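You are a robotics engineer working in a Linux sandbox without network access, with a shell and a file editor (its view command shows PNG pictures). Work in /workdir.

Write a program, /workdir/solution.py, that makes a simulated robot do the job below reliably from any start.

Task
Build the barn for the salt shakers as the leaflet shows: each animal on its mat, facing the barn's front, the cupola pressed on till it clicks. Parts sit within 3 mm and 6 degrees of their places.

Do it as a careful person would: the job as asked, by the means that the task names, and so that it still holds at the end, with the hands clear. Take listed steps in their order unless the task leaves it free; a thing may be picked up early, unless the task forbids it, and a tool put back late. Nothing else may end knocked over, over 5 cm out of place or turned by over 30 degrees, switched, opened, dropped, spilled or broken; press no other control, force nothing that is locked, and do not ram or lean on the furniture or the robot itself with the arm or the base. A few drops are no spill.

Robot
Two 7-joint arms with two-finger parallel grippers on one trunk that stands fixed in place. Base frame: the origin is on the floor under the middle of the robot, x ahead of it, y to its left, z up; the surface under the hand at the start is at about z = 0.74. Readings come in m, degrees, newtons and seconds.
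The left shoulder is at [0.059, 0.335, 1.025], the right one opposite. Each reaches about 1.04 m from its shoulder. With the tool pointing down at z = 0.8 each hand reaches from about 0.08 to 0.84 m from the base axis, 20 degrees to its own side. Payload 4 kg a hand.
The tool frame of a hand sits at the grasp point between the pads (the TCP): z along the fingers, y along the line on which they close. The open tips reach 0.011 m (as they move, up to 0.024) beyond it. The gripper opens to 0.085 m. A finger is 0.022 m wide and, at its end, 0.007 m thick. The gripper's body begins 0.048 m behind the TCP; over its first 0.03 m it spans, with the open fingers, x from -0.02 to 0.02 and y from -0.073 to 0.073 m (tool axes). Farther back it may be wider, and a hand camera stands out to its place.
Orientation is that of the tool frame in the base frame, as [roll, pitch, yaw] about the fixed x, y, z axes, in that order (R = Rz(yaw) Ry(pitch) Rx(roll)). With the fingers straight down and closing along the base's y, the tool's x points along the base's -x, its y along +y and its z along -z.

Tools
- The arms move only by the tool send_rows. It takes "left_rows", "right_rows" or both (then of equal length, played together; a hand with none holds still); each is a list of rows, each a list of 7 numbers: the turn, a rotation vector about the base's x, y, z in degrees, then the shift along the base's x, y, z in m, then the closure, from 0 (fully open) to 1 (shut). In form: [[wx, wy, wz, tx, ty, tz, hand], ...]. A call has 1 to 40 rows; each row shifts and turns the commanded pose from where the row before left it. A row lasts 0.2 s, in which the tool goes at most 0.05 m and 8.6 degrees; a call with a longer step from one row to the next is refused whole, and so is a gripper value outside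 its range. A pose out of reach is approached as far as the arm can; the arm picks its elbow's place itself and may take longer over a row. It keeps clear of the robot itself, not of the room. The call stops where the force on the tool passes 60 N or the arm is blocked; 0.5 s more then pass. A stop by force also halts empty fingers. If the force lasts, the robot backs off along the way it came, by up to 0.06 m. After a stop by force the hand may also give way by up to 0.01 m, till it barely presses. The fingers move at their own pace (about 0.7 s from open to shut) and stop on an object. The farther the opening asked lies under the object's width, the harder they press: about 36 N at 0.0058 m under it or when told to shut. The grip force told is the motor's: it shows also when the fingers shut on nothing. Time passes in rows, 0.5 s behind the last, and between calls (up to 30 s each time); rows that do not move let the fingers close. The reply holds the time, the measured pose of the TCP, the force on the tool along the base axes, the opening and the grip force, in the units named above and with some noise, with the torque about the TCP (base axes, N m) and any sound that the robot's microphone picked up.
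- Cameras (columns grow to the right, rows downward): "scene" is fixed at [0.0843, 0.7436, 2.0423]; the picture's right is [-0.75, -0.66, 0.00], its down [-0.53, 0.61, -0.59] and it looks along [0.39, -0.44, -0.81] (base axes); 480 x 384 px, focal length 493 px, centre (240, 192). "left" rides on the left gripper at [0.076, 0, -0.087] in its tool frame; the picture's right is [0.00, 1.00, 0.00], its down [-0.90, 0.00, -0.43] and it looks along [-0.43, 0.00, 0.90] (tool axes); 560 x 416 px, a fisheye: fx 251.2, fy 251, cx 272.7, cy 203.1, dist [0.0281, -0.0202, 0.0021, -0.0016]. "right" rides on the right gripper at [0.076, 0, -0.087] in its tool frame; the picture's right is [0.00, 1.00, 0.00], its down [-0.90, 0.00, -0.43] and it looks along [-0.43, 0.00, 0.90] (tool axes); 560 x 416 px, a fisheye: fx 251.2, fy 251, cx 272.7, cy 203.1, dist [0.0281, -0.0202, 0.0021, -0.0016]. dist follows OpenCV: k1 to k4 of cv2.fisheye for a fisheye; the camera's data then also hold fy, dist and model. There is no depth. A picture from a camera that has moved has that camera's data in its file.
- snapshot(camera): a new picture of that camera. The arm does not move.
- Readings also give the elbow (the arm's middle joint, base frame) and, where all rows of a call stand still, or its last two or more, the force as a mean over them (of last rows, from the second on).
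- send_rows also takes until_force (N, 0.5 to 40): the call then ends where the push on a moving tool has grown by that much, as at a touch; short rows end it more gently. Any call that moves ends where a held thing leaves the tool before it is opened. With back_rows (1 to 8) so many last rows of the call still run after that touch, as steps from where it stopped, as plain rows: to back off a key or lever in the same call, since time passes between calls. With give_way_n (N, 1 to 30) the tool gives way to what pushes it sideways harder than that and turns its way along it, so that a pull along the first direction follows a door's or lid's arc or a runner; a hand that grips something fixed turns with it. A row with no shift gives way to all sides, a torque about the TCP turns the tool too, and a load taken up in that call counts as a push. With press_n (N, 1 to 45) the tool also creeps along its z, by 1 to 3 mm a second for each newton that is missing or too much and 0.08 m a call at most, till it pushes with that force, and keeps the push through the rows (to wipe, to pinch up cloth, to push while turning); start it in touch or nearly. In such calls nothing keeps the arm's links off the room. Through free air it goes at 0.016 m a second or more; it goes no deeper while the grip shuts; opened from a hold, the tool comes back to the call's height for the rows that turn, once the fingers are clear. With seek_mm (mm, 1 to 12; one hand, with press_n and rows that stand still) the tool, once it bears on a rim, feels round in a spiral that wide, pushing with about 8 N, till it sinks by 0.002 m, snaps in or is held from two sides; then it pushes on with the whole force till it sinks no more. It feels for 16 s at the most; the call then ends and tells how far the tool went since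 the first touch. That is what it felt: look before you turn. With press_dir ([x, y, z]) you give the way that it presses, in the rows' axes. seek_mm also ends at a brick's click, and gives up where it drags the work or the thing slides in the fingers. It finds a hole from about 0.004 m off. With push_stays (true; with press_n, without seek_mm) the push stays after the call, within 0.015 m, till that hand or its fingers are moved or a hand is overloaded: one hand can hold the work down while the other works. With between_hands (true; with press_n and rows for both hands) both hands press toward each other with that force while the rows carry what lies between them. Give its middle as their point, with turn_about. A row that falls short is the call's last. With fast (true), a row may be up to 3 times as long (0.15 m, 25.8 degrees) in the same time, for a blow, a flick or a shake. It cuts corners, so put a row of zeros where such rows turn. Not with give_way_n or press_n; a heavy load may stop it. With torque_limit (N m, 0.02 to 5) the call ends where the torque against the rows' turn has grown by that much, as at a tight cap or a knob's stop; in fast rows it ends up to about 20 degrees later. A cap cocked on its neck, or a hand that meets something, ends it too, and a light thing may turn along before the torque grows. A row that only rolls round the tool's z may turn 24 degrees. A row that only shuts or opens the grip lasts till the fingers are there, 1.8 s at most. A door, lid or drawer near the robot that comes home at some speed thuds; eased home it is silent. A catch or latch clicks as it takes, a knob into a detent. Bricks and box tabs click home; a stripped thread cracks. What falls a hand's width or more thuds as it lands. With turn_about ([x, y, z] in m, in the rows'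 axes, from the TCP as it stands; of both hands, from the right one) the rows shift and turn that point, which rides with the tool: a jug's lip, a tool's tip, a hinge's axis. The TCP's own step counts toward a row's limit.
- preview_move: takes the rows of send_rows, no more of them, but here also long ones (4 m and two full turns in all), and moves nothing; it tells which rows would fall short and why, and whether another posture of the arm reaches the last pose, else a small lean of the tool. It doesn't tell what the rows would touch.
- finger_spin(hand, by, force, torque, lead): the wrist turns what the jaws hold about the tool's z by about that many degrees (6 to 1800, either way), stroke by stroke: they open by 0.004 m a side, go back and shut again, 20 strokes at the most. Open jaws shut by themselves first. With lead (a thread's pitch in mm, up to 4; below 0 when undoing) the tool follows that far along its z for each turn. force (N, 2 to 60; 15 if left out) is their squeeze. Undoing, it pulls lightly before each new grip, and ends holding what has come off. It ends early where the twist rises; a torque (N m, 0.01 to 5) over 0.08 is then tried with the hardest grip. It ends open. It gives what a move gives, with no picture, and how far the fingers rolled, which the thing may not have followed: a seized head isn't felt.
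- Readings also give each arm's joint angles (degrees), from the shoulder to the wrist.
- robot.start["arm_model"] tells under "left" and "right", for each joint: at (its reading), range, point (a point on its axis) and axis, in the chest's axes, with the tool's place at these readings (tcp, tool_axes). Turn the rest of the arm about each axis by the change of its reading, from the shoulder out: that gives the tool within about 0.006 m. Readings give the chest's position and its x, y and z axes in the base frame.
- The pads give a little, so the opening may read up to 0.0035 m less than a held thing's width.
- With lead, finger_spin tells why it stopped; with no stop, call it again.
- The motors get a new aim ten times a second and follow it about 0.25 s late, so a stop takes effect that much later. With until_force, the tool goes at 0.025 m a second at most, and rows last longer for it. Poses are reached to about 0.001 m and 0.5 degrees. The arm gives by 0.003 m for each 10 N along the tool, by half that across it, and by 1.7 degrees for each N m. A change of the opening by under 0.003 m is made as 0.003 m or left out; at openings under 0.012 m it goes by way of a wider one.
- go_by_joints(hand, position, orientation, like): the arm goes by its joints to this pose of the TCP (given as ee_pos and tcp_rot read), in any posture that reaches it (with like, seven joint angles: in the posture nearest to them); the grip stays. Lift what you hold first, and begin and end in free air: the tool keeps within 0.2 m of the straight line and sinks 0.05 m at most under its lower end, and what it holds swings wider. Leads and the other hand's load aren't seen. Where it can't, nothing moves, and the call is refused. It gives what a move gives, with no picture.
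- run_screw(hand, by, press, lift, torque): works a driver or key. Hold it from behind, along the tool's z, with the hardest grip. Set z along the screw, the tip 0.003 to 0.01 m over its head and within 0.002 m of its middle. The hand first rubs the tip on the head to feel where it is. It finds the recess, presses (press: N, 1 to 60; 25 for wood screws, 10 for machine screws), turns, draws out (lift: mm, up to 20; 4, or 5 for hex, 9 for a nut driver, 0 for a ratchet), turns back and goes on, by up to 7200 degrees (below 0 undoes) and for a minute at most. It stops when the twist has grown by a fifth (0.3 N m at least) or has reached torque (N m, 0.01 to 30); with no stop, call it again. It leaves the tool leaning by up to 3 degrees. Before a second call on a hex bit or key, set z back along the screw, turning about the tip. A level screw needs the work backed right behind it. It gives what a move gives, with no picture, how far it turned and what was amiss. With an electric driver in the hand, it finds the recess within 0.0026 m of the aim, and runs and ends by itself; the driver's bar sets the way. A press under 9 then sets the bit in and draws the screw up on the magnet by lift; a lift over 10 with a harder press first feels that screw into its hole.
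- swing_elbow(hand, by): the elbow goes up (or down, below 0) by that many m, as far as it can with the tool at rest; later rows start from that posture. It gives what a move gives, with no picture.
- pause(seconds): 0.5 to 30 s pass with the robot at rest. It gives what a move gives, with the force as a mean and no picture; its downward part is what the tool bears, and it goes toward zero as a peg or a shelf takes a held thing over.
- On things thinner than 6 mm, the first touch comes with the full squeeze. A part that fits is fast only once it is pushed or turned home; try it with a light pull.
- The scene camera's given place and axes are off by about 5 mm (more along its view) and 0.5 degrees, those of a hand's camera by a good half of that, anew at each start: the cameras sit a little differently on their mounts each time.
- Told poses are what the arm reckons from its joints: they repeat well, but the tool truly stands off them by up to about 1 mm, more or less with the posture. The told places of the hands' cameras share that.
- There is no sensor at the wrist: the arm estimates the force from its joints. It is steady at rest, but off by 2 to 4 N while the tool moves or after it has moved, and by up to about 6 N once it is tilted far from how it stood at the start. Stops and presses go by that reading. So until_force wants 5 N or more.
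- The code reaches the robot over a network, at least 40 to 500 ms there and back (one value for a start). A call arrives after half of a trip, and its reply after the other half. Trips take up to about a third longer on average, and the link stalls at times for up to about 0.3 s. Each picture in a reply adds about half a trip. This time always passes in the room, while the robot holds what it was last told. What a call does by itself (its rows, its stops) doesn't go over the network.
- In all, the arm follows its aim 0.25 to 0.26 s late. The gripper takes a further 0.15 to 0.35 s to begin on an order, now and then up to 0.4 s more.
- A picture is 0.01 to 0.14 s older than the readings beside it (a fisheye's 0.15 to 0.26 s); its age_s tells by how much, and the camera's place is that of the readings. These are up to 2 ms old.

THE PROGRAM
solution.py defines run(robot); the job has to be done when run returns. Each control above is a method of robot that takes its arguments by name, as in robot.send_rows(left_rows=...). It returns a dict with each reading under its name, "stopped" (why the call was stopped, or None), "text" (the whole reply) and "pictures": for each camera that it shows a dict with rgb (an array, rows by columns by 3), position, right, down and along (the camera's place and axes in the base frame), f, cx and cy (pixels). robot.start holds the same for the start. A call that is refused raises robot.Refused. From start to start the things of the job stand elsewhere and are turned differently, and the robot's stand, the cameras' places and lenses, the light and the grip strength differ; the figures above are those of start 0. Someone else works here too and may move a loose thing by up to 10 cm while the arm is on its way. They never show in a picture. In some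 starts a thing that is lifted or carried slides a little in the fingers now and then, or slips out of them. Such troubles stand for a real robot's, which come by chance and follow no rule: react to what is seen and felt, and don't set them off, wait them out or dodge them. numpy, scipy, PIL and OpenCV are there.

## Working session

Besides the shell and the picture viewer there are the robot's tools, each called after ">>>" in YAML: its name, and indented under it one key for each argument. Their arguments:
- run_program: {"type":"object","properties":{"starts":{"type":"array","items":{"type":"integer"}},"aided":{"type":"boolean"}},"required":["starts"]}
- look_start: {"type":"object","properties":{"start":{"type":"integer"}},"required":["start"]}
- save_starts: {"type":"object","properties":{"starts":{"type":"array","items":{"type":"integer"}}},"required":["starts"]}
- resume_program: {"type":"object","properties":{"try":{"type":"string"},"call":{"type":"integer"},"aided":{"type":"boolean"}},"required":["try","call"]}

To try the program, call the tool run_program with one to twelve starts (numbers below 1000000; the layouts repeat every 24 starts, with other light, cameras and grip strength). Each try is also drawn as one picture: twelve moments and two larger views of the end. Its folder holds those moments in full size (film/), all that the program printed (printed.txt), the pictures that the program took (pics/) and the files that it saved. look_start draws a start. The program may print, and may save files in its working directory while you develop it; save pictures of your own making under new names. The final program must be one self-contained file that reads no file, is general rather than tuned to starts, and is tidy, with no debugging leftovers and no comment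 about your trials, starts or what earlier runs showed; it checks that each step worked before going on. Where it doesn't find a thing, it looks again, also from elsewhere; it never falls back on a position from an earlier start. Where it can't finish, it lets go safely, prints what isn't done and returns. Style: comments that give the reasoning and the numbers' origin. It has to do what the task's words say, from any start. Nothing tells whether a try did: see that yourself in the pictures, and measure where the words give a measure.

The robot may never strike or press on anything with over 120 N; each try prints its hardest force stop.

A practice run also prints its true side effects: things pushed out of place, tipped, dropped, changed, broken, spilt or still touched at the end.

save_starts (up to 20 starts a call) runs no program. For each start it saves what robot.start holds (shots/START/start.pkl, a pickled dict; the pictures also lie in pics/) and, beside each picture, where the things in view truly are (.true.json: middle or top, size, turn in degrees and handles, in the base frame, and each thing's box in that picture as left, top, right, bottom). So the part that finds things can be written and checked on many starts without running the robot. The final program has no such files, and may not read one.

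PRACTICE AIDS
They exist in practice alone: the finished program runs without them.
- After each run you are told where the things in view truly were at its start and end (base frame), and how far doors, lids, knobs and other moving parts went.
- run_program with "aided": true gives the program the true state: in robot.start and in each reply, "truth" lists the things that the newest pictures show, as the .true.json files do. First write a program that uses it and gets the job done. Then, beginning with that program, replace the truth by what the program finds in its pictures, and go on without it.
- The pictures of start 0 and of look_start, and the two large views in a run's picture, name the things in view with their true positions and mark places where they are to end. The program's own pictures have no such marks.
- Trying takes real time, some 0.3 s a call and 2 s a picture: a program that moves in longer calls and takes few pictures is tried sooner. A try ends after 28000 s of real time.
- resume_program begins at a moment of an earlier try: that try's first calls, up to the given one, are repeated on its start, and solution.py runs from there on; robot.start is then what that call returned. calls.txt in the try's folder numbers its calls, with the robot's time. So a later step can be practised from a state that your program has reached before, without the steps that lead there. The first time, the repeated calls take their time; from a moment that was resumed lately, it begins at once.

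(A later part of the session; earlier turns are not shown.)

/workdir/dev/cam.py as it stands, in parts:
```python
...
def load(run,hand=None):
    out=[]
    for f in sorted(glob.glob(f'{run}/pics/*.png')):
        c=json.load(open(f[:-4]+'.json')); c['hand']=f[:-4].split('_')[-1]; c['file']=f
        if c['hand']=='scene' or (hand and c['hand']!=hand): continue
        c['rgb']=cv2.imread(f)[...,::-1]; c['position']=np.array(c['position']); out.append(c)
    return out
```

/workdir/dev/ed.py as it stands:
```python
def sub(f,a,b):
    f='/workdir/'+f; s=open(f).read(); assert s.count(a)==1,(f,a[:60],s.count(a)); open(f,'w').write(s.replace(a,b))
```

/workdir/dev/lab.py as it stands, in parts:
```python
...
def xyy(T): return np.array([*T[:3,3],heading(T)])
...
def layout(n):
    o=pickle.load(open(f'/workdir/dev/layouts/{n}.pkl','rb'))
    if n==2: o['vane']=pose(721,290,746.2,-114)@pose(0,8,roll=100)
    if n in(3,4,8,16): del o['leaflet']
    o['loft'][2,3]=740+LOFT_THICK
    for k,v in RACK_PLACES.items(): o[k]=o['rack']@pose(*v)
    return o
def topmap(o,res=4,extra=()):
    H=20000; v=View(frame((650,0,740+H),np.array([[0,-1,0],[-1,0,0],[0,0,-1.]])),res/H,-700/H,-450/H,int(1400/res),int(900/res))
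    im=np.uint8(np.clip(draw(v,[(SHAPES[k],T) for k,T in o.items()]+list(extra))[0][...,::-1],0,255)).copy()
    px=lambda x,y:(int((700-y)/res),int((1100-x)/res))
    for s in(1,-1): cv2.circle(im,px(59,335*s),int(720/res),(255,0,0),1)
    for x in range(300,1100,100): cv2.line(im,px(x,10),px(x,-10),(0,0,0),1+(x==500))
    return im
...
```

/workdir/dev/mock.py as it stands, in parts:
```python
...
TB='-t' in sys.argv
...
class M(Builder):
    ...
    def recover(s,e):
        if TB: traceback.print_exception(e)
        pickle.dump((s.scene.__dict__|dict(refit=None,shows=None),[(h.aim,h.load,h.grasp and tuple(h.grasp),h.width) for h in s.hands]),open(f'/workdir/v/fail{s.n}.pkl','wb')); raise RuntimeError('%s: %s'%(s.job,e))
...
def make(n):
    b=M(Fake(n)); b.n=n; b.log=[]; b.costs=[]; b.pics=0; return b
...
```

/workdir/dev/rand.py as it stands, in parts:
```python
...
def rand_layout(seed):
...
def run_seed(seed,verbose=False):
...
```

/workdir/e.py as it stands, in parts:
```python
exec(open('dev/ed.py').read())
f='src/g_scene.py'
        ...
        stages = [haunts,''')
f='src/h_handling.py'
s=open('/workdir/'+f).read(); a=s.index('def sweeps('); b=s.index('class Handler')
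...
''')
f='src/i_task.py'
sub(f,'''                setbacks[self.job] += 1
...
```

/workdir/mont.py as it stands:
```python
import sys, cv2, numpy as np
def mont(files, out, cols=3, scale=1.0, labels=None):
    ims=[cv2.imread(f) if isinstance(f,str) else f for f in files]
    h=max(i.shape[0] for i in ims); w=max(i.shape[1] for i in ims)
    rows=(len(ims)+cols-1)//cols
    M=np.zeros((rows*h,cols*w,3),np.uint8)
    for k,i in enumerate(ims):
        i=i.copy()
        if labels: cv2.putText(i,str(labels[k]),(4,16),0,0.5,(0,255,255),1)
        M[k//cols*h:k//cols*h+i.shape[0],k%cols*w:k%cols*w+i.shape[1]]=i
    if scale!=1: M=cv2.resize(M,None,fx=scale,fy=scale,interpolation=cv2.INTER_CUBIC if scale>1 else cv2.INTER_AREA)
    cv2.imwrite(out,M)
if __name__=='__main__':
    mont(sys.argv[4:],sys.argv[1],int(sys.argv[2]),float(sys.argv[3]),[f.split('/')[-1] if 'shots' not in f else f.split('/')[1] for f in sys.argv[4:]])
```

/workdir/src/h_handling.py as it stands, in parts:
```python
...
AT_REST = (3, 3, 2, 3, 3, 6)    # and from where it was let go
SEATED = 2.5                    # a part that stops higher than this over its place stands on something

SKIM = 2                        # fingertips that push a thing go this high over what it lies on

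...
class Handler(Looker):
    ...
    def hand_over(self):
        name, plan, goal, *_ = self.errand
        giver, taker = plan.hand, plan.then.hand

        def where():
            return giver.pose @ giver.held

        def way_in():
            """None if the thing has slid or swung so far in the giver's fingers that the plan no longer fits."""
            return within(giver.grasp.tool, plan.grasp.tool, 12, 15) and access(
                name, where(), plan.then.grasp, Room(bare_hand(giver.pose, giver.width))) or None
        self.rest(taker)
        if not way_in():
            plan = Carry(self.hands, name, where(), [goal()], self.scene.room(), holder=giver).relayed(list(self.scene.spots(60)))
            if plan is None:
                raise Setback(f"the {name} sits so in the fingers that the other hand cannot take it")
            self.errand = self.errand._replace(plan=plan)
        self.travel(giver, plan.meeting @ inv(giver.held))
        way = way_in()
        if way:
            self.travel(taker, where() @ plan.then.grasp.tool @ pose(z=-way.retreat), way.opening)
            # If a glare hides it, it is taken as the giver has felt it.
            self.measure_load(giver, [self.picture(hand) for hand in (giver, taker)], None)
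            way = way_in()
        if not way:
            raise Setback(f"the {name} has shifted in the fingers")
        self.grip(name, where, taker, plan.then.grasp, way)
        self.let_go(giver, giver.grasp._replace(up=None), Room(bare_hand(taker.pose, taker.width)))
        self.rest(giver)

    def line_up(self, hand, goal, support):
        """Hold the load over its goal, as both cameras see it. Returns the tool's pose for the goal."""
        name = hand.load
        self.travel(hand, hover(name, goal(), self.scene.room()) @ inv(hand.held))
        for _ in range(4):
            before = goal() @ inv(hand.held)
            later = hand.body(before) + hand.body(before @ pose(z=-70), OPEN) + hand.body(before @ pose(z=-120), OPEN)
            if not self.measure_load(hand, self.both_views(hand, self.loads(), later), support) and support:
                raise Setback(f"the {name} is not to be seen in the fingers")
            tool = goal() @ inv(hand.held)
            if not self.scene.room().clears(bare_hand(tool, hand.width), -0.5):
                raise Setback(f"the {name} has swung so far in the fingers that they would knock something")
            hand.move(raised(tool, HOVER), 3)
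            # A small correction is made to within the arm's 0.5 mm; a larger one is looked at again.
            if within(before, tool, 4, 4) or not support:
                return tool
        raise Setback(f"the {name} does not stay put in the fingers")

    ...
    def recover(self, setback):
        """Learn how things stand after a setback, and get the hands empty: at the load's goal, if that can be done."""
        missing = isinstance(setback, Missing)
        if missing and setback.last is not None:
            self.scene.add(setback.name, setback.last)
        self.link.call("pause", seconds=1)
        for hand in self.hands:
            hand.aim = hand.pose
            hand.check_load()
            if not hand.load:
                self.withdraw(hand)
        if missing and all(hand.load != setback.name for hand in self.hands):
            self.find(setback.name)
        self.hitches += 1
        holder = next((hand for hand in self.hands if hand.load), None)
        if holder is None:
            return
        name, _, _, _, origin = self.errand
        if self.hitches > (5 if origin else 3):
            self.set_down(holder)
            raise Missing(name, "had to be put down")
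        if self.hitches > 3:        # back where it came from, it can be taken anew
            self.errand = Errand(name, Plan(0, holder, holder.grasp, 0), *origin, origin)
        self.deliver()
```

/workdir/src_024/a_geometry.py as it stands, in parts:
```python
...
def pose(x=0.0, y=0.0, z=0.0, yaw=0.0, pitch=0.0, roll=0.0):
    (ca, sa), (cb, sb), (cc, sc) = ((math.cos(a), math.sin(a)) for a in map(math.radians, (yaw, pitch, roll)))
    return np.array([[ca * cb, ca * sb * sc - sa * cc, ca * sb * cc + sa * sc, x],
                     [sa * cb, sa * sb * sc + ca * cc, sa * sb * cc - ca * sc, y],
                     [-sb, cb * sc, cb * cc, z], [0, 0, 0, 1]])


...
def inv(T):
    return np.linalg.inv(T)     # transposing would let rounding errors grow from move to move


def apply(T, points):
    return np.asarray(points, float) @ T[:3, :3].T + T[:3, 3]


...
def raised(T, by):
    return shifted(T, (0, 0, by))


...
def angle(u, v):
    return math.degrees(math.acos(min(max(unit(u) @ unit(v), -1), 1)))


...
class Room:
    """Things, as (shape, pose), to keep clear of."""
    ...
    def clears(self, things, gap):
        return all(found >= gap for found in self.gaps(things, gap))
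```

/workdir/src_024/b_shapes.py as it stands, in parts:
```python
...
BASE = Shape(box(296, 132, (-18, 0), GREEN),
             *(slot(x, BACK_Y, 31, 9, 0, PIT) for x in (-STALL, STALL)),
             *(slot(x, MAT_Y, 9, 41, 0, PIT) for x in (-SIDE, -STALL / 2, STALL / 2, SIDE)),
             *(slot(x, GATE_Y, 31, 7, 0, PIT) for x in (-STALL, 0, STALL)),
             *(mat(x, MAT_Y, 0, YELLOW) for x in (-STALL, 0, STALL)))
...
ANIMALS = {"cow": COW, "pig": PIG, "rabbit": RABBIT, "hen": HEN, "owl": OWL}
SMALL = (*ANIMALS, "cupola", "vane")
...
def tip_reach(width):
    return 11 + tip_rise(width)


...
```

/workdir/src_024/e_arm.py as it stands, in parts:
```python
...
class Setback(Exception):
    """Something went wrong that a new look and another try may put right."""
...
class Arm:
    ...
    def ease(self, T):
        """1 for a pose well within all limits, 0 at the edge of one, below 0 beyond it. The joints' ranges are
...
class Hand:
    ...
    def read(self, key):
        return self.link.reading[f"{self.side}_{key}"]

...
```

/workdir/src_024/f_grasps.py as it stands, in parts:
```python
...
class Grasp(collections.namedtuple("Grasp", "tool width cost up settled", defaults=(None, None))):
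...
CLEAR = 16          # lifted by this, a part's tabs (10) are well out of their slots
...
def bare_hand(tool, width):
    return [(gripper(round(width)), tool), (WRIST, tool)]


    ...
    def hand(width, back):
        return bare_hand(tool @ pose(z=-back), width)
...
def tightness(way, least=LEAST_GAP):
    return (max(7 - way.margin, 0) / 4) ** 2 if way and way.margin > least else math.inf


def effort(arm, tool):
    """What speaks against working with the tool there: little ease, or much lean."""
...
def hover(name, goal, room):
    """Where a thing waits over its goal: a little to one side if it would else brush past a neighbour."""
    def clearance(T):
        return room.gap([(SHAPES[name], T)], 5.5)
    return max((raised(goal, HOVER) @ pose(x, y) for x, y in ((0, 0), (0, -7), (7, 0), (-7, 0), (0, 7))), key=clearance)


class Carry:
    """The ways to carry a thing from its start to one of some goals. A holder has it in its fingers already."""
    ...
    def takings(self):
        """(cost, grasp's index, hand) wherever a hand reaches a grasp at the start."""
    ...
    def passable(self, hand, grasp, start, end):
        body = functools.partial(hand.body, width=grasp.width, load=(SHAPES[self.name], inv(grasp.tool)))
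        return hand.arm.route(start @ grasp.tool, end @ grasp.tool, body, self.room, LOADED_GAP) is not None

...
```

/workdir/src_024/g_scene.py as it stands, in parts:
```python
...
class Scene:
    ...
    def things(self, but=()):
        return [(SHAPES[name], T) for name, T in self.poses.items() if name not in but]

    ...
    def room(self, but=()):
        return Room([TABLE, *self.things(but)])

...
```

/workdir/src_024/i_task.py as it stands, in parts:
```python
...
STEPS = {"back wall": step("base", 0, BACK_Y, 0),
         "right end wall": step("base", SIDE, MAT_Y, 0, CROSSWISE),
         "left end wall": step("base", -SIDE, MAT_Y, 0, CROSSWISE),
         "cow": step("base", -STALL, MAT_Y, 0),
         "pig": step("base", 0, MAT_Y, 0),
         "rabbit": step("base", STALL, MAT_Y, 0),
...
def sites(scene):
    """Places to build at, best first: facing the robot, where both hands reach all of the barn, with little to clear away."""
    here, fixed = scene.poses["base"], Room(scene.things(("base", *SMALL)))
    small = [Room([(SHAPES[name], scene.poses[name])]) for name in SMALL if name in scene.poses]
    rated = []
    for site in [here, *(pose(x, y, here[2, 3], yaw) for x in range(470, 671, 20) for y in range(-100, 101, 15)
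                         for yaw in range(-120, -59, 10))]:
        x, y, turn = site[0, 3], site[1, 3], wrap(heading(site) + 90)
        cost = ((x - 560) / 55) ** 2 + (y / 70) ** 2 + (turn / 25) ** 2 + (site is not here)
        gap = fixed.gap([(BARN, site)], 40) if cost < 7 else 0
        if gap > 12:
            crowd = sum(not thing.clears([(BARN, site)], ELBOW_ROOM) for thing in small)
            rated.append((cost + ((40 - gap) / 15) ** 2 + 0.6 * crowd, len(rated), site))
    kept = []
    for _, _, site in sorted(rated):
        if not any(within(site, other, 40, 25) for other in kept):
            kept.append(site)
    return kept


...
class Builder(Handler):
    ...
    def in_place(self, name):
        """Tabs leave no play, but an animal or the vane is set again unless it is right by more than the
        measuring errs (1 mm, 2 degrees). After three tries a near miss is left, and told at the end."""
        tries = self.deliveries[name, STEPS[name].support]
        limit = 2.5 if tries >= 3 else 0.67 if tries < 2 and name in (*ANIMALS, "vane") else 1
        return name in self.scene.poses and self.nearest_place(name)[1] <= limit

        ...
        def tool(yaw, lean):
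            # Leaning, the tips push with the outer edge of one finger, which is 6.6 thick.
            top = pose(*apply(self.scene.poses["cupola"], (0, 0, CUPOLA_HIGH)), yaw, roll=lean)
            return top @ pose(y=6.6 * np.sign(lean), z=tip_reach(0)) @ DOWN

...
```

View /workdir/v/a.png

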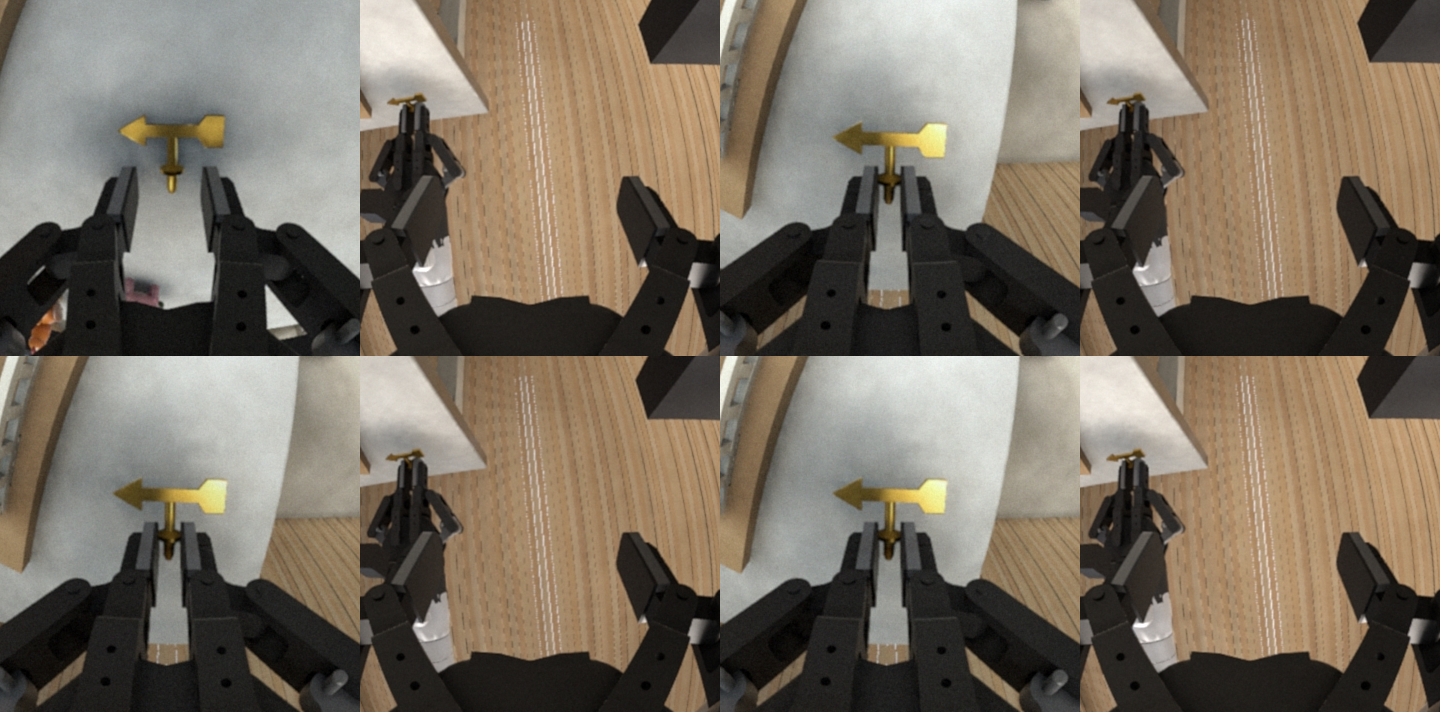

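```bash
cd /workdir; python - <<'E'
exec(open('dev/ed.py').read())
sub('src/h_handling.py',"""            if not self.scene.room().clears(bare_hand(tool, hand.width), -0.5):""","""            if not Room(self.scene.things()).clears(bare_hand(tool, hand.width), -0.5):       # the table is met by feel""")
sub('src/h_handling.py',"""            if plan is None:
                raise Setback(f"the {name} sits so""","""            if plan is None:
                self.hitches = max(self.hitches, RETRIES)       # trying that again would change nothing
                raise Setback(f"the {name} sits so""")
sub('src/h_handling.py',"""        if self.hitches > (5 if origin else 3):""","""        if self.hitches > RETRIES + (2 if origin else 0):""")
sub('src/h_handling.py',"""        if self.hitches > 3:        # back where""","""        if self.hitches > RETRIES:      # back where""")
sub('src/h_handling.py',"""SEATED = 2.5                    # a part that stops higher than this over its place stands on something

""","""SEATED = 2.5                    # a part that stops higher than this over its place stands on something
RETRIES = 3                     # of a delivery, before the load is put back
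""")
sub('src/i_task.py','''        measuring errs (1 mm, 2 degrees). After three tries a near miss is left, and told at the end."""
        tries = self.deliveries[name, STEPS[name].support]
        limit = 2.5 if tries >= 3 else 0.67 if tries < 2 and name in (*ANIMALS, "vane") else 1
''','''        measuring errs (1 mm, 2 degrees), or by a little less with each try. After four, a near miss is left and told at the end."""
        tries = self.deliveries[name, STEPS[name].support]
        limit = 2.5 if tries >= 4 else 0.56 + 0.11 * tries if name in (*ANIMALS, "vane") else 1
''')
E
cat dev/rand.py; cat dev/mock.py; grep -v " OK " v/r1.txt | cut -c1-220
```

```text
"mock on made-up layouts, with animals set down a little off. python dev/rand.py seed count [-v]"
import sys; sys.argv,args=sys.argv[:1]+[a for a in sys.argv if a=='-t'],sys.argv[1:]
src=open('/workdir/dev/mock.py').read().split("if __name__")[0]; exec(src)
import io
_layout=layout; ALL=[_layout(n) for n in range(24)]
def rand_layout(seed):
    rng=np.random.default_rng(seed); n=seed%24; o=_layout(n); out={}; things=[]; g=rng.uniform(-25,25,2)
    for k in ('rack','base','loft','roof','cow','pig','rabbit','hen','owl','cupola','vane'):
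        for i in range(300):
            T=o[k]; s=1 if i<200 else .3
            if k=='vane':
                m=rng.integers(24); T=ALL[m][k]; T=shifted(T,(o['rack']-ALL[m]['rack'])[:3,3]*(1,1,0))-0; T=shifted(T,(*-g*0,0))
            turn=rng.uniform(-180,180) if k in SMALL else rng.normal(0,{'rack':5,'loft':4,'base':15,'roof':25}[k])*s
            U=pose(*T[:2,3]+g+rng.normal(0,12 if k not in SMALL else 18,2)*s,yaw=heading(T)+turn)@RESTS[k][0]
            P=placed(kit(k),U)
            if not things or Room(things).clears(P[:1],15 if k=='vane' else 25 if i<100 else 15): break
        else: return None
        out[k]=U; things+=P
    return out
def run_seed(seed,verbose=False):
    global layout
    n=seed%24; o=rand_layout(seed)
    if o is None: print(seed,'no layout'); return
    layout=lambda n:dict(o); rng=np.random.default_rng(seed); LEAF.pop(n,None)
    b=make(n); t=time.time(); res='OK'
    def find(name): b.log.append('FIND')
    b.find=find; old=b.inspect
    def inspect(name,pictures):
        old(name,pictures)
        if name in ANIMALS and b.scene.supports[name] and name not in b.off:
            b.off.add(name); b.scene.poses[name]=b.scene.poses[name]@pose(*np.clip(rng.normal(0,.9,2),-1.35,1.35),0,np.clip(rng.normal(0,2.5),-3.9,3.9))
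    b.off=set(); b.inspect=inspect
    try:
        with contextlib.redirect_stdout(io.StringIO()): b.build()
    except RuntimeError as e: res='FAIL %s'%e
    except Exception: res=traceback.format_exc()
    if verbose: print('\n'.join(b.log))
    print(seed,n,res,'base',xyy(b.scene.poses.get('base',I4)).round(),'moves',len(b.costs),'shoves',b.log.count('FIND'),'cpu %.0fs'%(time.time()-t),[(float(c),k) for c,k in sorted(b.costs)[-3:] if c>2.7],flush=True)
    return b
if __name__=='__main__':
    for seed in range(int(args[0]),int(args[0])+int(args[1])): run_seed(seed,'-v' in args)
"kinematic mock with perfect vision: tests the planning alone. usage: python dev/mock.py layouts..."
exec(open('/workdir/dev/lab.py').read())
import traceback
class Fake:
    class Refused(Exception): pass
    def __init__(s,n):
        st=pickle.load(open(f'/workdir/shots/{n}/start.pkl','rb')); s.start={k:v for k,v in st.items() if k!='pictures'}; s.r=dict(s.start); s.T={}; s.t=0; s.calls=0; s.w={}
        for h in('left','right'): s.T[h]=pose(*np.array(st[h+'_ee_pos'])*1000,*st[h+'_tcp_rot'][::-1])
    def upd(s,h):
        T=s.T[h]; s.r=dict(s.r); s.r[h+'_ee_pos']=T[:3,3]/1000; s.r[h+'_tcp_rot']=Rotation.from_matrix(T[:3,:3]).as_euler('xyz',degrees=True)
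        s.r[h+'_joint angles']=Arm(h).joints(T)
    def pause(s,seconds): return s.r
    def go_by_joints(s,hand,position,orientation,like):
        s.T[hand]=pose(*np.array(position)*1000,*orientation[::-1]); s.upd(hand); s.r['stopped']=None; s.r['text']=''; return s.r
    def send_rows(s,left_rows=None,right_rows=None,until_force=None,**kw):
        h='left' if left_rows else 'right'; s.calls+=1; s.t+=0.7
        for r in left_rows or right_rows:
            assert norm(r[3:6])<=0.05 and norm(r[:3])<=8.6,r
            s.T[h]=frame(s.T[h][:3,3]+np.array(r[3:6])*1000,spin(r[:3])@s.T[h][:3,:3]); s.t+=max(.2,norm(r[3:6])/.025 if until_force else 0)
        s.upd(h); s.r[h+'_width']=s.w.get(h,0)/1000 if r[6]==1 else OPEN*(1-r[6])/1000; s.r['stopped']=None; s.r['text']='heard: snap'
        if r[6]<1: s.w[h]=0
        return s.r
TB='-t' in sys.argv
class Pic:
    def __init__(s,cam): s.camera=cam; s.riders=[]
class M(Builder):
    def survey(s):
        for h in s.hands: h.unfold()
        o=layout(s.n)
        if s.n in LEAF: o['leaflet']=pose(*LEAF[s.n][:2],746,LEAF[s.n][2],roll=-30)
        for k in RESTS:
            if k in o: s.scene.enter(k,pose(*o[k][:2,3],yaw=heading(o[k]))@RESTS[k][0])
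        s.scene.refit=s.scene.shows=lambda *a,**k:True
    def picture(s,hand,shot=None): s.pics+=1; return Pic(hand.pose@hand.mount)
    def measure(s,name,guesses,pictures,*a):
        if len(pictures)<2: s.log.append('ONEVIEW')
        return 0.9,guesses[0]
    def lower(s,hand,tool,support): hand.feel(between(hand.aim,tool,2,2)); return True
    def grip(s,name,where,hand,grasp,way):
        old=hand.feel; oo=hand.open_to
        def open_to(w): s.link.robot.w[hand.side]=(grasp.settled or grasp).width; oo(w)
        hand.open_to=open_to
        if grasp.felt:
            g=where()@grasp.tool; up=where()[:3,:3]@grasp.up; hand.feel=lambda path,force=7:old([T for T in path if (T-g)[:3,3]@up>=-.5],force)
        super().grip(name,where,hand,grasp,way); hand.__dict__.pop('feel',None); del hand.open_to; s.way=way
    def recover(s,e):
        if TB: traceback.print_exception(e)
        pickle.dump((s.scene.__dict__|dict(refit=None,shows=None),[(h.aim,h.load,h.grasp and tuple(h.grasp),h.width) for h in s.hands]),open(f'/workdir/v/fail{s.n}.pkl','wb')); raise RuntimeError('%s: %s'%(s.job,e))
    def carry(s,name,goals,support=None,plan=None):
        start=s.scene.poses[name]; t=time.time(); room=s.scene.room([name]); super().carry(name,goals,support,plan); p=s.errand.plan; g=goals()[p.goal]
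        q=p.then or p; w1=access(name,start,p.grasp,room); w2=access(name,g,q.grasp,room); tip=lambda p:apply(p.grasp.tool,(0,0,tip_reach(p.grasp.width))).round()
        lean=lambda T,p:angle((T@p.grasp.tool)[:3,2],(0,0,-1))
        s.log.append('%-14s %s tip%s w%.0f lean %2.0f/%2.0f ease %.1f/%.1f margin %.1f/%.1f cost %.1f to %s'%(name,p.hand.side[0],tip(p),p.grasp.width,lean(start,p),lean(g,q),p.hand.arm.ease(start@p.grasp.tool),q.hand.arm.ease(g@q.grasp.tool),w1.margin,w2.margin,p.cost,xyy(g).round()))
        if p.then: s.log.append('   RELAY tip%s at %s leans %.0f/%.0f ease %.1f/%.1f margin %.1f'%(tip(q),p.meeting[:3,3].round(),lean(p.meeting,p),lean(p.meeting,q),*(x.hand.arm.ease(p.meeting@x.grasp.tool) for x in (p,q)),s.way.margin))
        s.costs.append((round(p.cost,1),name+'*'*bool(p.then)))
LEAF={0:(790,440,-80),12:(795,437,-93),1:(900,360,-90),3:(790,400,-90),4:(850,400,-85),8:(760,500,-90),16:(748,400,-87)}
def make(n):
    b=M(Fake(n)); b.n=n; b.log=[]; b.costs=[]; b.pics=0; return b
if __name__=='__main__':
  V='-v' in sys.argv; import io
  for n in [int(a) for a in sys.argv[1:] if a[0]!='-']:
    b=make(n); f=b.link.robot; t=time.time(); res='OK'
    try:
        with contextlib.redirect_stdout(io.StringIO()): b.build()
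    except RuntimeError as e: res='FAIL %s'%e
    except Exception: res=traceback.format_exc()
    if V: print('\n'.join(b.log))
    print(n,res,'base',xyy(b.scene.poses.get('base',I4)).round(),'moves',len(b.costs),'oneview',b.log.count('ONEVIEW'),'sim %.0fs calls %d pics %d cpu %.0fs'%(f.t,f.calls,b.pics,time.time()-t),[(float(c),k) for c,k in sorted(b.costs)[-3:] if c>2],flush=True)
    pickle.dump(b.scene.poses,open(f'/workdir/v/end{n}.pkl','wb'))
8 8 FAIL cow: the cow is not quite in its place base [540. 108. 760. -95.] moves 4 shoves 0 cpu 4s []
10 10 FAIL back wall: the back wall has no grasp that takes it to its place base [ 550.  -85.  760. -100.] moves 4 shoves 0 cpu 10s []
13 13 FAIL cow: the cow is not quite in its place base [590. -10. 760. -90.] moves 6 shoves 0 cpu 59s []
14 14 FAIL vane: the vane has no grasp that takes it to its place base [530. -25. 760. -80.] moves 23 shoves 0 cpu 114s [(3.4, 'roof')]
32 8 FAIL vane: the vane has no grasp that takes it to its place base [ 570.   65.  760. -100.] moves 19 shoves 0 cpu 182s []
42 18 FAIL base: there is no room to build the barn within reach base [ 754. -165.  760.  -36.] moves 0 shoves 0 cpu 2s []
51 3 FAIL vane: there is no clear way for the right hand base [550.  20. 760. -90.] moves 21 shoves 0 cpu 106s []
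78 6 FAIL vane: the vane has no grasp that takes it to its place base [ 610.  -10.  760. -100.] moves 19 shoves 1 cpu 160s []
93 21 FAIL vane: the vane has no grasp that takes it to its place base [570.   5. 760. -90.] moves 19 shoves 0 cpu 63s []
101 5 FAIL back wall: there is no clear way for the left hand base [470. -25. 760. -90.] moves 3 shoves 0 cpu 19s [(7.7, 'base')]
106 10 FAIL back wall: the back wall has no grasp that takes it to its place base [ 590. -100.  760.  -80.] moves 3 shoves 0 cpu 18s []
117 21 FAIL vane: the vane has no grasp that takes it to its place base [ 570.  -25.  760. -100.] moves 19 shoves 0 cpu 58s []
119 23 FAIL base: the base has no grasp that takes it to its place base [ 873. -125.  760. -177.] moves 4 shoves 0 cpu 27s []
145 1 FAIL vane: the vane has no grasp that takes it to its place base [ 530.  -10.  760. -100.] moves 22 shoves 1 cpu 93s []
```

```bash
cd /workdir
cat > dev/seeds.py <<'E'
"python dev/seeds.py seeds... : random-layout mock on chosen seeds"
import sys; seeds=[int(a) for a in sys.argv[1:] if a[0]!='-']; V='-v' in sys.argv
exec(open('/workdir/dev/rand.py').read().split("if __name__=='__main__':\n    for seed")[0])
for seed in seeds:
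    b=run_seed(seed,V)
    if b: pickle.dump((b.scene.poses,b.scene.supports,b.scene.extent),open(f'/workdir/v/seed{seed}.pkl','wb')); print('   vane',xyy(b.scene.poses['vane']).round() if 'vane' in b.scene.poses else None,'start',xyy(rand_layout(seed)['vane']).round(),'rack',xyy(b.scene.poses['rack']).round(),flush=True)
E
(python dev/seeds.py 14 32 78 10 42 51 > v/s1.txt 2>&1 &) ; python dev/seeds.py 93 117 145 106 119 101 > v/s2.txt 2>&1; sleep 100; cat v/s1.txt v/s2.txt | cut -c1-200
```

```text
14 14 FAIL vane: the vane has no grasp that takes it to its place base [530. -25. 760. -80.] moves 23 shoves 0 cpu 46s [(3.4, 'roof')]
   vane [805. 333. 746. 167.] start [805. 333. 746. 167.] rack [587. 291. 756. -94.]
32 8 FAIL vane: the vane has no grasp that takes it to its place base [ 570.   65.  760. -100.] moves 19 shoves 0 cpu 42s []
   vane [490. 685. 746.  89.] start [490. 685. 746.  89.] rack [ 560.  444.  756. -102.]
78 6 FAIL vane: the vane has no grasp that takes it to its place base [ 610.  -10.  760. -100.] moves 19 shoves 1 cpu 50s []
   vane [833. 295. 746.   3.] start [798. 315. 746.   3.] rack [604. 319. 756. -94.]
10 10 FAIL back wall: the back wall has no grasp that takes it to its place base [ 550.  -85.  760. -100.] moves 4 shoves 0 cpu 8s []
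   vane [662. 435. 746. -69.] start [662. 435. 746. -69.] rack [706. 220. 756. -97.]
42 18 FAIL base: there is no room to build the barn within reach base [ 754. -165.  760.  -36.] moves 0 shoves 0 cpu 1s []
   vane [ 414.   37.  746. -107.] start [ 414.   37.  746. -107.] rack [584. 193. 756. -83.]
51 3 FAIL vane: there is no clear way for the right hand base [550.  20. 760. -90.] moves 21 shoves 0 cpu 25s []
   vane None start [650. 124. 746. 143.] rack [609. 380. 756. -89.]
93 21 FAIL vane: the vane has no grasp that takes it to its place base [570.   5. 760. -90.] moves 19 shoves 0 cpu 24s []
   vane [ 254.  334.  746. -142.] start [ 254.  334.  746. -142.] rack [460. 345. 756. -86.]
117 21 FAIL vane: the vane has no grasp that takes it to its place base [ 570.  -25.  760. -100.] moves 19 shoves 0 cpu 22s []
   vane [ 230.  312.  746. -165.] start [ 230.  312.  746. -165.] rack [466. 316. 756. -98.]
145 1 FAIL vane: the vane has no grasp that takes it to its place base [ 530.  -10.  760. -100.] moves 22 shoves 1 cpu 32s []
   vane [849. 262. 746. 149.] start [809. 331. 746. 149.] rack [632. 308. 756. -94.]
106 10 FAIL back wall: the back wall has no grasp that takes it to its place base [ 590. -100.  760.  -80.] moves 3 shoves 0 cpu 5s []
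   vane [497. 210. 746. 148.] start [497. 210. 746. 148.] rack [703. 226. 756. -91.]
119 23 FAIL base: the base has no grasp that takes it to its place base [ 873. -125.  760. -177.] moves 4 shoves 0 cpu 7s []
   vane [ 719. -406.  746.  -10.] start [557.  58. 746.  20.] rack [ 606.  239.  756. -100.]
101 5 FAIL back wall: there is no clear way for the left hand base [470. -25. 760. -90.] moves 3 shoves 0 cpu 4s [(7.7, 'base')]
   vane [ 798.  142.  746. -153.] start [ 798.  142.  746. -153.] rack [650. 320. 756. -82.]
```

```bash
cd /workdir; cat > t.py <<'E'
exec(open('dev/lab.py').read())
for n in range(24):
    o=layout(n); r=o['rack']; v=o['vane']; b=o['base']
    sm=np.array([o[k][:2,3] for k in SMALL])
    print(n,'rack',xyy(r)[[0,1,3]].round(),'base',xyy(b)[[0,1,3]].round(),'vane',xyy(v)[[0,1,3]].round(),'inrack',apply(inv(r),v[:3,3])[:2].round(),'small x',sm[:,0].min().round(),sm[:,0].max().round(),'y',sm[:,1].min().round(),sm[:,1].max().round())
E
python t.py
```

```text
0 rack [548. 380. -85.] base [678.  -3. 152.] vane [ 680.  160. -177.] inrack [230. 113.] small x 418.0 680.0 y -385.0 164.0
1 rack [635. 321. -84.] base [811.   0. -22.] vane [433. 185.  93.] inrack [ 112. -217.] small x 433.0 597.0 y -513.0 185.0
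2 rack [553. 274. -91.] base [ 799. -107.  -37.] vane [ 728.  287. -114.] inrack [-17. 175.] small x 425.0 728.0 y -437.0 287.0
3 rack [572. 394. -89.] base [761. -14.  40.] vane [535. 217.  91.] inrack [177. -38.] small x 343.0 558.0 y -376.0 217.0
4 rack [592. 269. -78.] base [872. -88. 127.] vane [ 624. -152. -101.] inrack [418. -59.] small x 446.0 632.0 y -518.0 36.0
5 rack [619. 331. -85.] base [846.  23.  34.] vane [572. 532. -27.] inrack [-205.  -28.] small x 448.0 615.0 y -504.0 532.0
6 rack [621. 290. -92.] base [701. -37. 178.] vane [ 529. -192.  162.] inrack [485. -76.] small x 409.0 529.0 y -572.0 -8.0
7 rack [594. 347. -91.] base [718.  27.  97.] vane [ 422.  158. -168.] inrack [ 192. -168.] small x 392.0 561.0 y -266.0 158.0
8 rack [ 569.  448. -102.] base [560.  73. -92.] vane [695.  69.  49.] inrack [345. 202.] small x 359.0 695.0 y -344.0 161.0
9 rack [ 663.  384. -108.] base [ 731.  -60. -179.] vane [ 729.  119. -104.] inrack [232. 145.] small x 460.0 729.0 y -439.0 119.0
10 rack [680. 237. -93.] base [ 758. -120. -147.] vane [484. 172. -79.] inrack [  76. -192.] small x 455.0 540.0 y -549.0 172.0
11 rack [537. 296. -88.] base [668. -65.   3.] vane [336. 378.  25.] inrack [ -87. -199.] small x 336.0 528.0 y -393.0 378.0
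12 rack [582. 394. -90.] base [777.  68.  -5.] vane [ 416.  292. -147.] inrack [ 102. -166.] small x 402.0 558.0 y -351.0 292.0
13 rack [537. 434. -91.] base [ 690.   60. -176.] vane [465. 120.  26.] inrack [315. -68.] small x 400.0 508.0 y -410.0 189.0
14 rack [606. 302. -86.] base [746. -60.  -9.] vane [510.  53. 175.] inrack [ 242. -113.] small x 456.0 614.0 y -580.0 79.0
15 rack [537. 282. -96.] base [560. -45. -84.] vane [ 714. -119.  -17.] inrack [381. 219.] small x 367.0 714.0 y -432.0 90.0
16 rack [491. 378. -94.] base [500.  50. -91.] vane [617.  30.  53.] inrack [338. 148.] small x 303.0 617.0 y -360.0 135.0
17 rack [548. 264. -94.] base [ 687. -128. -176.] vane [ 401. -150.   94.] inrack [ 422. -119.] small x 401.0 559.0 y -411.0 42.0
18 rack [559. 219. -87.] base [ 739. -158.  -16.] vane [355. 226.   3.] inrack [ -16. -204.] small x 355.0 524.0 y -563.0 226.0
19 rack [ 648.  324. -116.] base [816. -71.  77.] vane [628.  67.  96.] inrack [240.  92.] small x 447.0 628.0 y -399.0 84.0
20 rack [536. 292. -99.] base [702. -51.  -1.] vane [739.  92. -41.] inrack [164. 233.] small x 402.0 739.0 y -386.0 93.0
21 rack [429. 336. -92.] base [621. -20. -13.] vane [314.  31.  73.] inrack [ 308. -106.] small x 310.0 446.0 y -395.0 157.0
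22 rack [525. 246. -90.] base [573. -79. -97.] vane [477. 455.  82.] inrack [-210.  -48.] small x 358.0 477.0 y -432.0 455.0
23 rack [586. 226. -96.] base [ 840. -134.  180.] vane [ 603. -111.  100.] inrack [333.  53.] small x 455.0 605.0 y -519.0 -23.0
```

```bash
cd /workdir; (python dev/seeds.py -v -t 51 > v/s1.txt 2>&1 &) ; python dev/seeds.py -v -t 101 119 42 10 > v/s2.txt 2>&1; sleep 5; grep -v "^    \|^Trace" v/s1.txt | cut -c1-170 | grep -v "^\(right\|left\|middle\|cow\|pig\|rabbit\|hen\|owl\)"; grep -v "^    \|^Trace" v/s2.txt | cut -c1-170 | grep -v "in build\|in assemble\|in once"; sed -n '/^def topmap/,/^def mosaic/p' dev/lab.py
```

```text
  File "/workdir/src/i_task.py", line 251, in fit_in
  File "<string>", line 50, in carry
  File "/workdir/src/h_handling.py", line 444, in carry
  File "/workdir/src/h_handling.py", line 293, in take
  File "/workdir/src/h_handling.py", line 245, in approach
  File "/workdir/src/h_handling.py", line 34, in travel
Setback: there is no clear way for the left hand
pig            l tip[-0. -2.  8.] w30 lean 15/15 ease 1.0/1.0 margin 8.0/8.0 cost 0.2 to [716.  82. 740.  90.]
hen            r tip[ -0. -13.  40.] w16 lean  0/ 0 ease 1.0/1.0 margin 8.0/8.0 cost 0.0 to [ 474. -446.  740.  -90.]
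base           l tip[-83.  -6.  -2.] w74 lean 36/36 ease 1.0/0.5 margin 8.0/8.0 cost 7.7 to [470. -25. 760. -90.]
101 5 FAIL back wall: there is no clear way for the left hand base [470. -25. 760. -90.] moves 3 shoves 0 cpu 6s [(7.7, 'base')]
   vane [ 798.  142.  746. -153.] start [ 798.  142.  746. -153.] rack [650. 320. 756. -82.]
  File "/workdir/src/i_task.py", line 159, in lay_base
  File "<string>", line 50, in carry
  File "/workdir/src/h_handling.py", line 441, in carry
Missing: the base has no grasp that takes it to its place
cow            r tip[ 0.  5. 18.] w30 lean  0/ 0 ease 1.0/1.0 margin 8.0/8.0 cost 0.0 to [ 719. -318.  740.  170.]
pig            l tip[0. 6. 8.] w30 lean 15/15 ease 1.0/1.0 margin 8.0/7.1 cost 0.2 to [ 719.   12.  740. -100.]
owl            r tip[ 0.  3. 14.] w40 lean  0/ 0 ease 1.0/1.0 margin 8.0/8.0 cost 0.0 to [ 455. -274.  740.  -10.]
vane           r tip[ 0. -6. -4.] w12 lean  0/ 0 ease 1.0/1.0 margin 8.0/8.0 cost 0.0 to [ 719. -406.  746.  -10.]
119 23 FAIL base: the base has no grasp that takes it to its place base [ 873. -125.  760. -177.] moves 4 shoves 0 cpu 6s []
   vane [ 719. -406.  746.  -10.] start [557.  58. 746.  20.] rack [ 606.  239.  756. -100.]
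  File "/workdir/src/i_task.py", line 148, in lay_base
  File "/workdir/src/i_task.py", line 114, in plan_site
Setback: there is no room to build the barn within reach

42 18 FAIL base: there is no room to build the barn within reach base [ 754. -165.  760.  -36.] moves 0 shoves 0 cpu 1s []
   vane [ 414.   37.  746. -107.] start [ 414.   37.  746. -107.] rack [584. 193. 756. -83.]
  File "/workdir/src/i_task.py", line 251, in fit_in
  File "<string>", line 50, in carry
  File "/workdir/src/h_handling.py", line 441, in carry
Missing: the back wall has no grasp that takes it to its place
cow            l tip[ 0.  5. 18.] w30 lean  0/ 0 ease 1.0/1.0 margin 8.0/8.0 cost 0.0 to [473. 187. 740. -10.]
pig            l tip[0. 2. 8.] w30 lean  0/ 0 ease 1.0/1.0 margin 8.0/8.0 cost 0.0 to [473. 297. 740. -10.]
owl            r tip[-0. -1. 15.] w40 lean 15/15 ease 1.0/1.0 margin 8.0/8.0 cost 0.2 to [715.  11. 740.  80.]
base           r tip[83.  2. -5.] w74 lean  6/ 6 ease 1.0/1.0 margin 8.0/8.0 cost 1.6 to [ 550.  -85.  760. -100.]
10 10 FAIL back wall: the back wall has no grasp that takes it to its place base [ 550.  -85.  760. -100.] moves 4 shoves 0 cpu 7s []
   vane [662. 435. 746. -69.] start [662. 435. 746. -69.] rack [706. 220. 756. -97.]
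def topmap(o,res=4,extra=()):
    H=20000; v=View(frame((650,0,740+H),np.array([[0,-1,0],[-1,0,0],[0,0,-1.]])),res/H,-700/H,-450/H,int(1400/res),int(900/res))
    im=np.uint8(np.clip(draw(v,[(SHAPES[k],T) for k,T in o.items()]+list(extra))[0][...,::-1],0,255)).copy()
    px=lambda x,y:(int((700-y)/res),int((1100-x)/res))
    for s in(1,-1): cv2.circle(im,px(59,335*s),int(720/res),(255,0,0),1)
    for x in range(300,1100,100): cv2.line(im,px(x,10),px(x,-10),(0,0,0),1+(x==500))
    return im
def mosaic(pics,res=4,z=740):
```

```bash
cd /workdir; grep -v "^Trace" v/s1.txt | cut -c1-170 | tail -22; cat > t.py <<'E'
exec(open('/workdir/dev/rand.py').read().split("if __name__=='__main__':\n    for seed")[0])
ims=[]
for s in (42,101,119,10):
    ims.append(topmap(rand_layout(s),res=3))
for s in (51,101):
    ims.append(topmap(pickle.load(open(f'v/seed{s}.pkl','rb'))[0],res=3))
cv2.imwrite('v/a.png',np.vstack([np.hstack(ims[:3]),np.hstack(ims[3:])]))
E
python t.py
```

```text
owl            l tip[-0. -1. 15.] w40 lean 15/15 ease 1.0/1.0 margin 8.0/8.0 cost 0.2 to [368. 275. 740. -90.]
base           l tip[ 0. -5. -4.] w74 lean 18/18 ease 0.2/1.0 margin 8.0/8.0 cost 1.6 to [550.  20. 760. -90.]
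back wall      l tip[ 0.  0. 68.] w8 lean  0/ 0 ease 0.8/1.0 margin 7.0/8.0 cost 0.7 to [596.  20. 760. -90.]
right end wall l tip[ 0.  0. 62.] w8 lean  0/ 0 ease 1.0/1.0 margin 8.0/8.0 cost 0.1 to [ 554. -105.  760.    0.]
left end wall  l tip[ 0.  0. 62.] w8 lean  0/ 0 ease 1.0/1.0 margin 8.0/8.0 cost 0.0 to [ 554.  145.  760. -180.]
cow            r tip[  0. -16.  42.] w24 lean 18/18 ease 1.0/1.0 margin 8.0/8.0 cost 1.0 to [554. 103. 760. -90.]
pig            r tip[0. 2. 8.] w30 lean  0/ 0 ease 1.0/1.0 margin 8.0/8.0 cost 0.0 to [554.  20. 760. -90.]
rabbit         r tip[-0. -6. 59.] w20 lean  0/ 0 ease 1.0/1.0 margin 8.0/5.6 cost 0.4 to [554. -63. 760. -90.]
right divider  l tip[-14.   0.  35.] w8 lean  0/ 0 ease 1.0/1.0 margin 8.0/5.0 cost 0.7 to [ 554.  -22.  760. -180.]
left divider   l tip[-14.   0.  22.] w8 lean  0/ 0 ease 1.0/1.0 margin 8.0/5.4 cost 0.3 to [ 554.   62.  760. -180.]
right gate     l tip[ 0. -6.  6.] w68 lean  7/ 7 ease 1.0/1.0 margin 8.0/4.2 cost 0.6 to [510. -63. 760. -90.]
middle gate    l tip[-19.   0.   6.] w6 lean  0/ 0 ease 1.0/1.0 margin 6.3/3.5 cost 1.0 to [510.  20. 760. -90.]
left gate      l tip[23.  0. 17.] w6 lean  0/ 0 ease 1.0/1.0 margin 8.0/3.1 cost 1.5 to [510. 103. 760. -90.]
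loft           r tip[0. 0. 8.] w10 lean  0/ 0 ease 1.0/1.0 margin 8.0/8.0 cost 0.3 to [554.  20. 862. -90.]
gable          l tip[ 0.  0. 72.] w6 lean  0/ 0 ease 1.0/1.0 margin 8.0/8.0 cost 0.2 to [592.  20. 862. -90.]
hen            r tip[  0. -13.  40.] w16 lean  0/ 0 ease 1.0/1.0 margin 8.0/8.0 cost 0.0 to [554.  60. 862. -90.]
owl            l tip[-0. -0. 47.] w35 lean  0/ 0 ease 1.0/1.0 margin 8.0/8.0 cost 0.8 to [554. -20. 862. -90.]
rail           l tip[-16.   0.   9.] w6 lean  0/ 0 ease 1.0/1.0 margin 8.0/3.5 cost 1.2 to [516.  20. 862. -90.]
roof           r tip[ -0.  -3. 120.] w32 lean 15/15 ease 0.9/1.0 margin 8.0/8.0 cost 0.5 to [554.  20. 862.  90.]
cupola         r tip[-4.  0.  8.] w32 lean 15/15 ease 1.0/1.0 margin 8.0/8.0 cost 0.2 to [ 554.   20. 1002.  -90.]
51 3 FAIL vane: there is no clear way for the right hand base [550.  20. 760. -90.] moves 21 shoves 0 cpu 27s []
   vane None start [650. 124. 746. 143.] rack [609. 380. 756. -89.]
```

View /workdir/v/a.png

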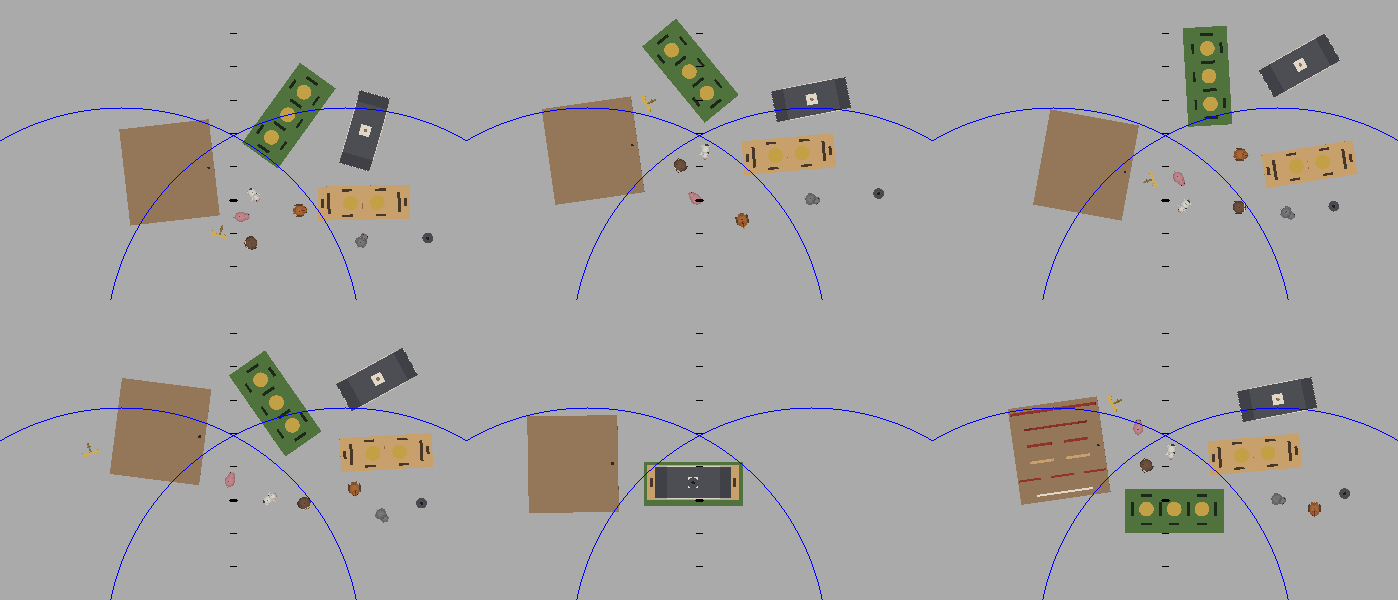

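```bash
cd /workdir; python - <<'E'
exec(open('dev/ed.py').read())
sub('dev/mock.py',"""        if TB: traceback.print_exception(e)
""","""        if TB: traceback.print_exception(e)
        s.nrec=getattr(s,'nrec',0)+1; s.log.append('RECOVER %s: %s'%(s.job,e))
        if s.nrec<int(os.environ.get('REC',0)): return super().recover(e)
""")
sub('src/i_task.py',"""for x in range(470, 671, 20) for y in range(-100, 101, 15)""","""for x in range(450, 691, 20) for y in range(-175, 176, 15)""")
sub('src/i_task.py',"""if cost < 7 else 0""","""if cost < (7 if site is here else 14) else 0""")
E
export REC=10; (python dev/seeds.py -v 51 42 > v/s1.txt 2>&1 &) ; python dev/seeds.py -v 101 119 10 106 > v/s2.txt 2>&1; sleep 15; grep -h "RECOVER\|FAIL\| OK \|^base" v/s1.txt v/s2.txt | cut -c1-190 | uniq -c
```

```text
      1 base           l tip[ 0. -5. -4.] w74 lean 18/18 ease 0.2/1.0 margin 8.0/8.0 cost 1.6 to [550.  20. 760. -90.]
     10 RECOVER vane: there is no clear way for the right hand
      1 51 3 FAIL vane: there is no clear way for the right hand base [550.  20. 760. -90.] moves 21 shoves 0 cpu 35s []
      1 base           r tip[ 0.  3. -5.] w74 lean 12/12 ease 1.0/1.0 margin 8.0/8.0 cost 0.3 to [ 610. -115.  760.  -80.]
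      1 42 18 OK base [ 610. -115.  760.  -80.] moves 21 shoves 0 cpu 22s [(3.8, 'vane*')]
      1 base           l tip[-83.  -6.  -2.] w74 lean 36/36 ease 1.0/0.5 margin 8.0/8.0 cost 7.7 to [470. -25. 760. -90.]
      1 RECOVER back wall: there is no clear way for the left hand
      1 101 5 OK base [470. -25. 760. -90.] moves 22 shoves 0 cpu 28s [(4.1, 'vane*'), (7.7, 'base')]
     10 RECOVER base: the base has no grasp that takes it to its place
      1 119 23 FAIL base: the base has no grasp that takes it to its place base [ 873. -125.  760. -177.] moves 4 shoves 9 cpu 25s []
      1 base           r tip[83.  2. -5.] w74 lean  6/ 6 ease 1.0/1.0 margin 8.0/8.0 cost 1.6 to [ 550.  -85.  760. -100.]
     10 RECOVER back wall: the back wall has no grasp that takes it to its place
      1 10 10 FAIL back wall: the back wall has no grasp that takes it to its place base [ 550.  -85.  760. -100.] moves 4 shoves 9 cpu 15s []
      1 base           r tip[83.  0. -6.] w74 lean  0/ 0 ease 1.0/1.0 margin 8.0/8.0 cost 1.6 to [ 590. -100.  760.  -80.]
     10 RECOVER back wall: the back wall has no grasp that takes it to its place
      1 106 10 FAIL back wall: the back wall has no grasp that takes it to its place base [ 590. -100.  760.  -80.] moves 3 shoves 9 cpu 13s []
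```

```bash
cd /workdir; cat > t.py <<'E'
exec(open('/workdir/dev/rand.py').read().split("if __name__=='__main__':\n    for seed")[0])
P,S,E=pickle.load(open('v/seed119.pkl','rb')); b=make(23); sc=b.scene; sc.poses,sc.supports,sc.extent=P,S,E
room=sc.room(['base']); site=sites(sc)[0]; print([xyy(s).round() for s in sites(sc)[:6]])
c=Carry(b.hands,'base',P['base'],[site],room)
T=sorted(c.takings(),key=lambda t:t[0]); print(len(T))
for cost,i,h in T[:12]:
    g=c.grasps[i]; print('%.1f'%cost,h.side,apply(g.tool,(0,0,tip_reach(g.width))).round(),'lean %.0f'%angle(g.tool[:3,2],(0,0,-1)),c.tightness(i,None),h.arm.ease(P['base']@g.tool),effort(h.arm,site@g.tool),c.passable(h,g,raised(P['base'],CLEAR),hover('base',site,room)))
halts = [pose(x, y, site[2, 3], yaw) for x in (560, 600, 640, 700) for y in (-40, 0, 40) for yaw in range(0, 360, 20)]
print(len([T for T in halts if room.clears([(BASE, raised(T, 20))], 15)]))
cv2.imwrite('v/a.png',topmap(P,3))
E
python t.py; REC=0 python dev/seeds.py -t 51 2>&1 | grep -A1 "src/" | tail -8
```

```text
[array([ 550.,  -70.,  760., -100.]), array([ 510.,  -70.,  760., -100.]), array([590., -85., 760., -90.]), array([550., -85., 760., -70.]), array([510., -85., 760., -70.]), array([470., -70., 760., -90.])]
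0
4
  File "/workdir/src/h_handling.py", line 430, in deliver
    self.hand_over()
--
  File "/workdir/src/h_handling.py", line 343, in hand_over
    self.travel(taker, where() @ plan.then.grasp.tool @ pose(z=-way.retreat), way.opening)
--
  File "/workdir/src/h_handling.py", line 34, in travel
    raise Setback(f"there is no clear way for the {hand.side} hand")
```

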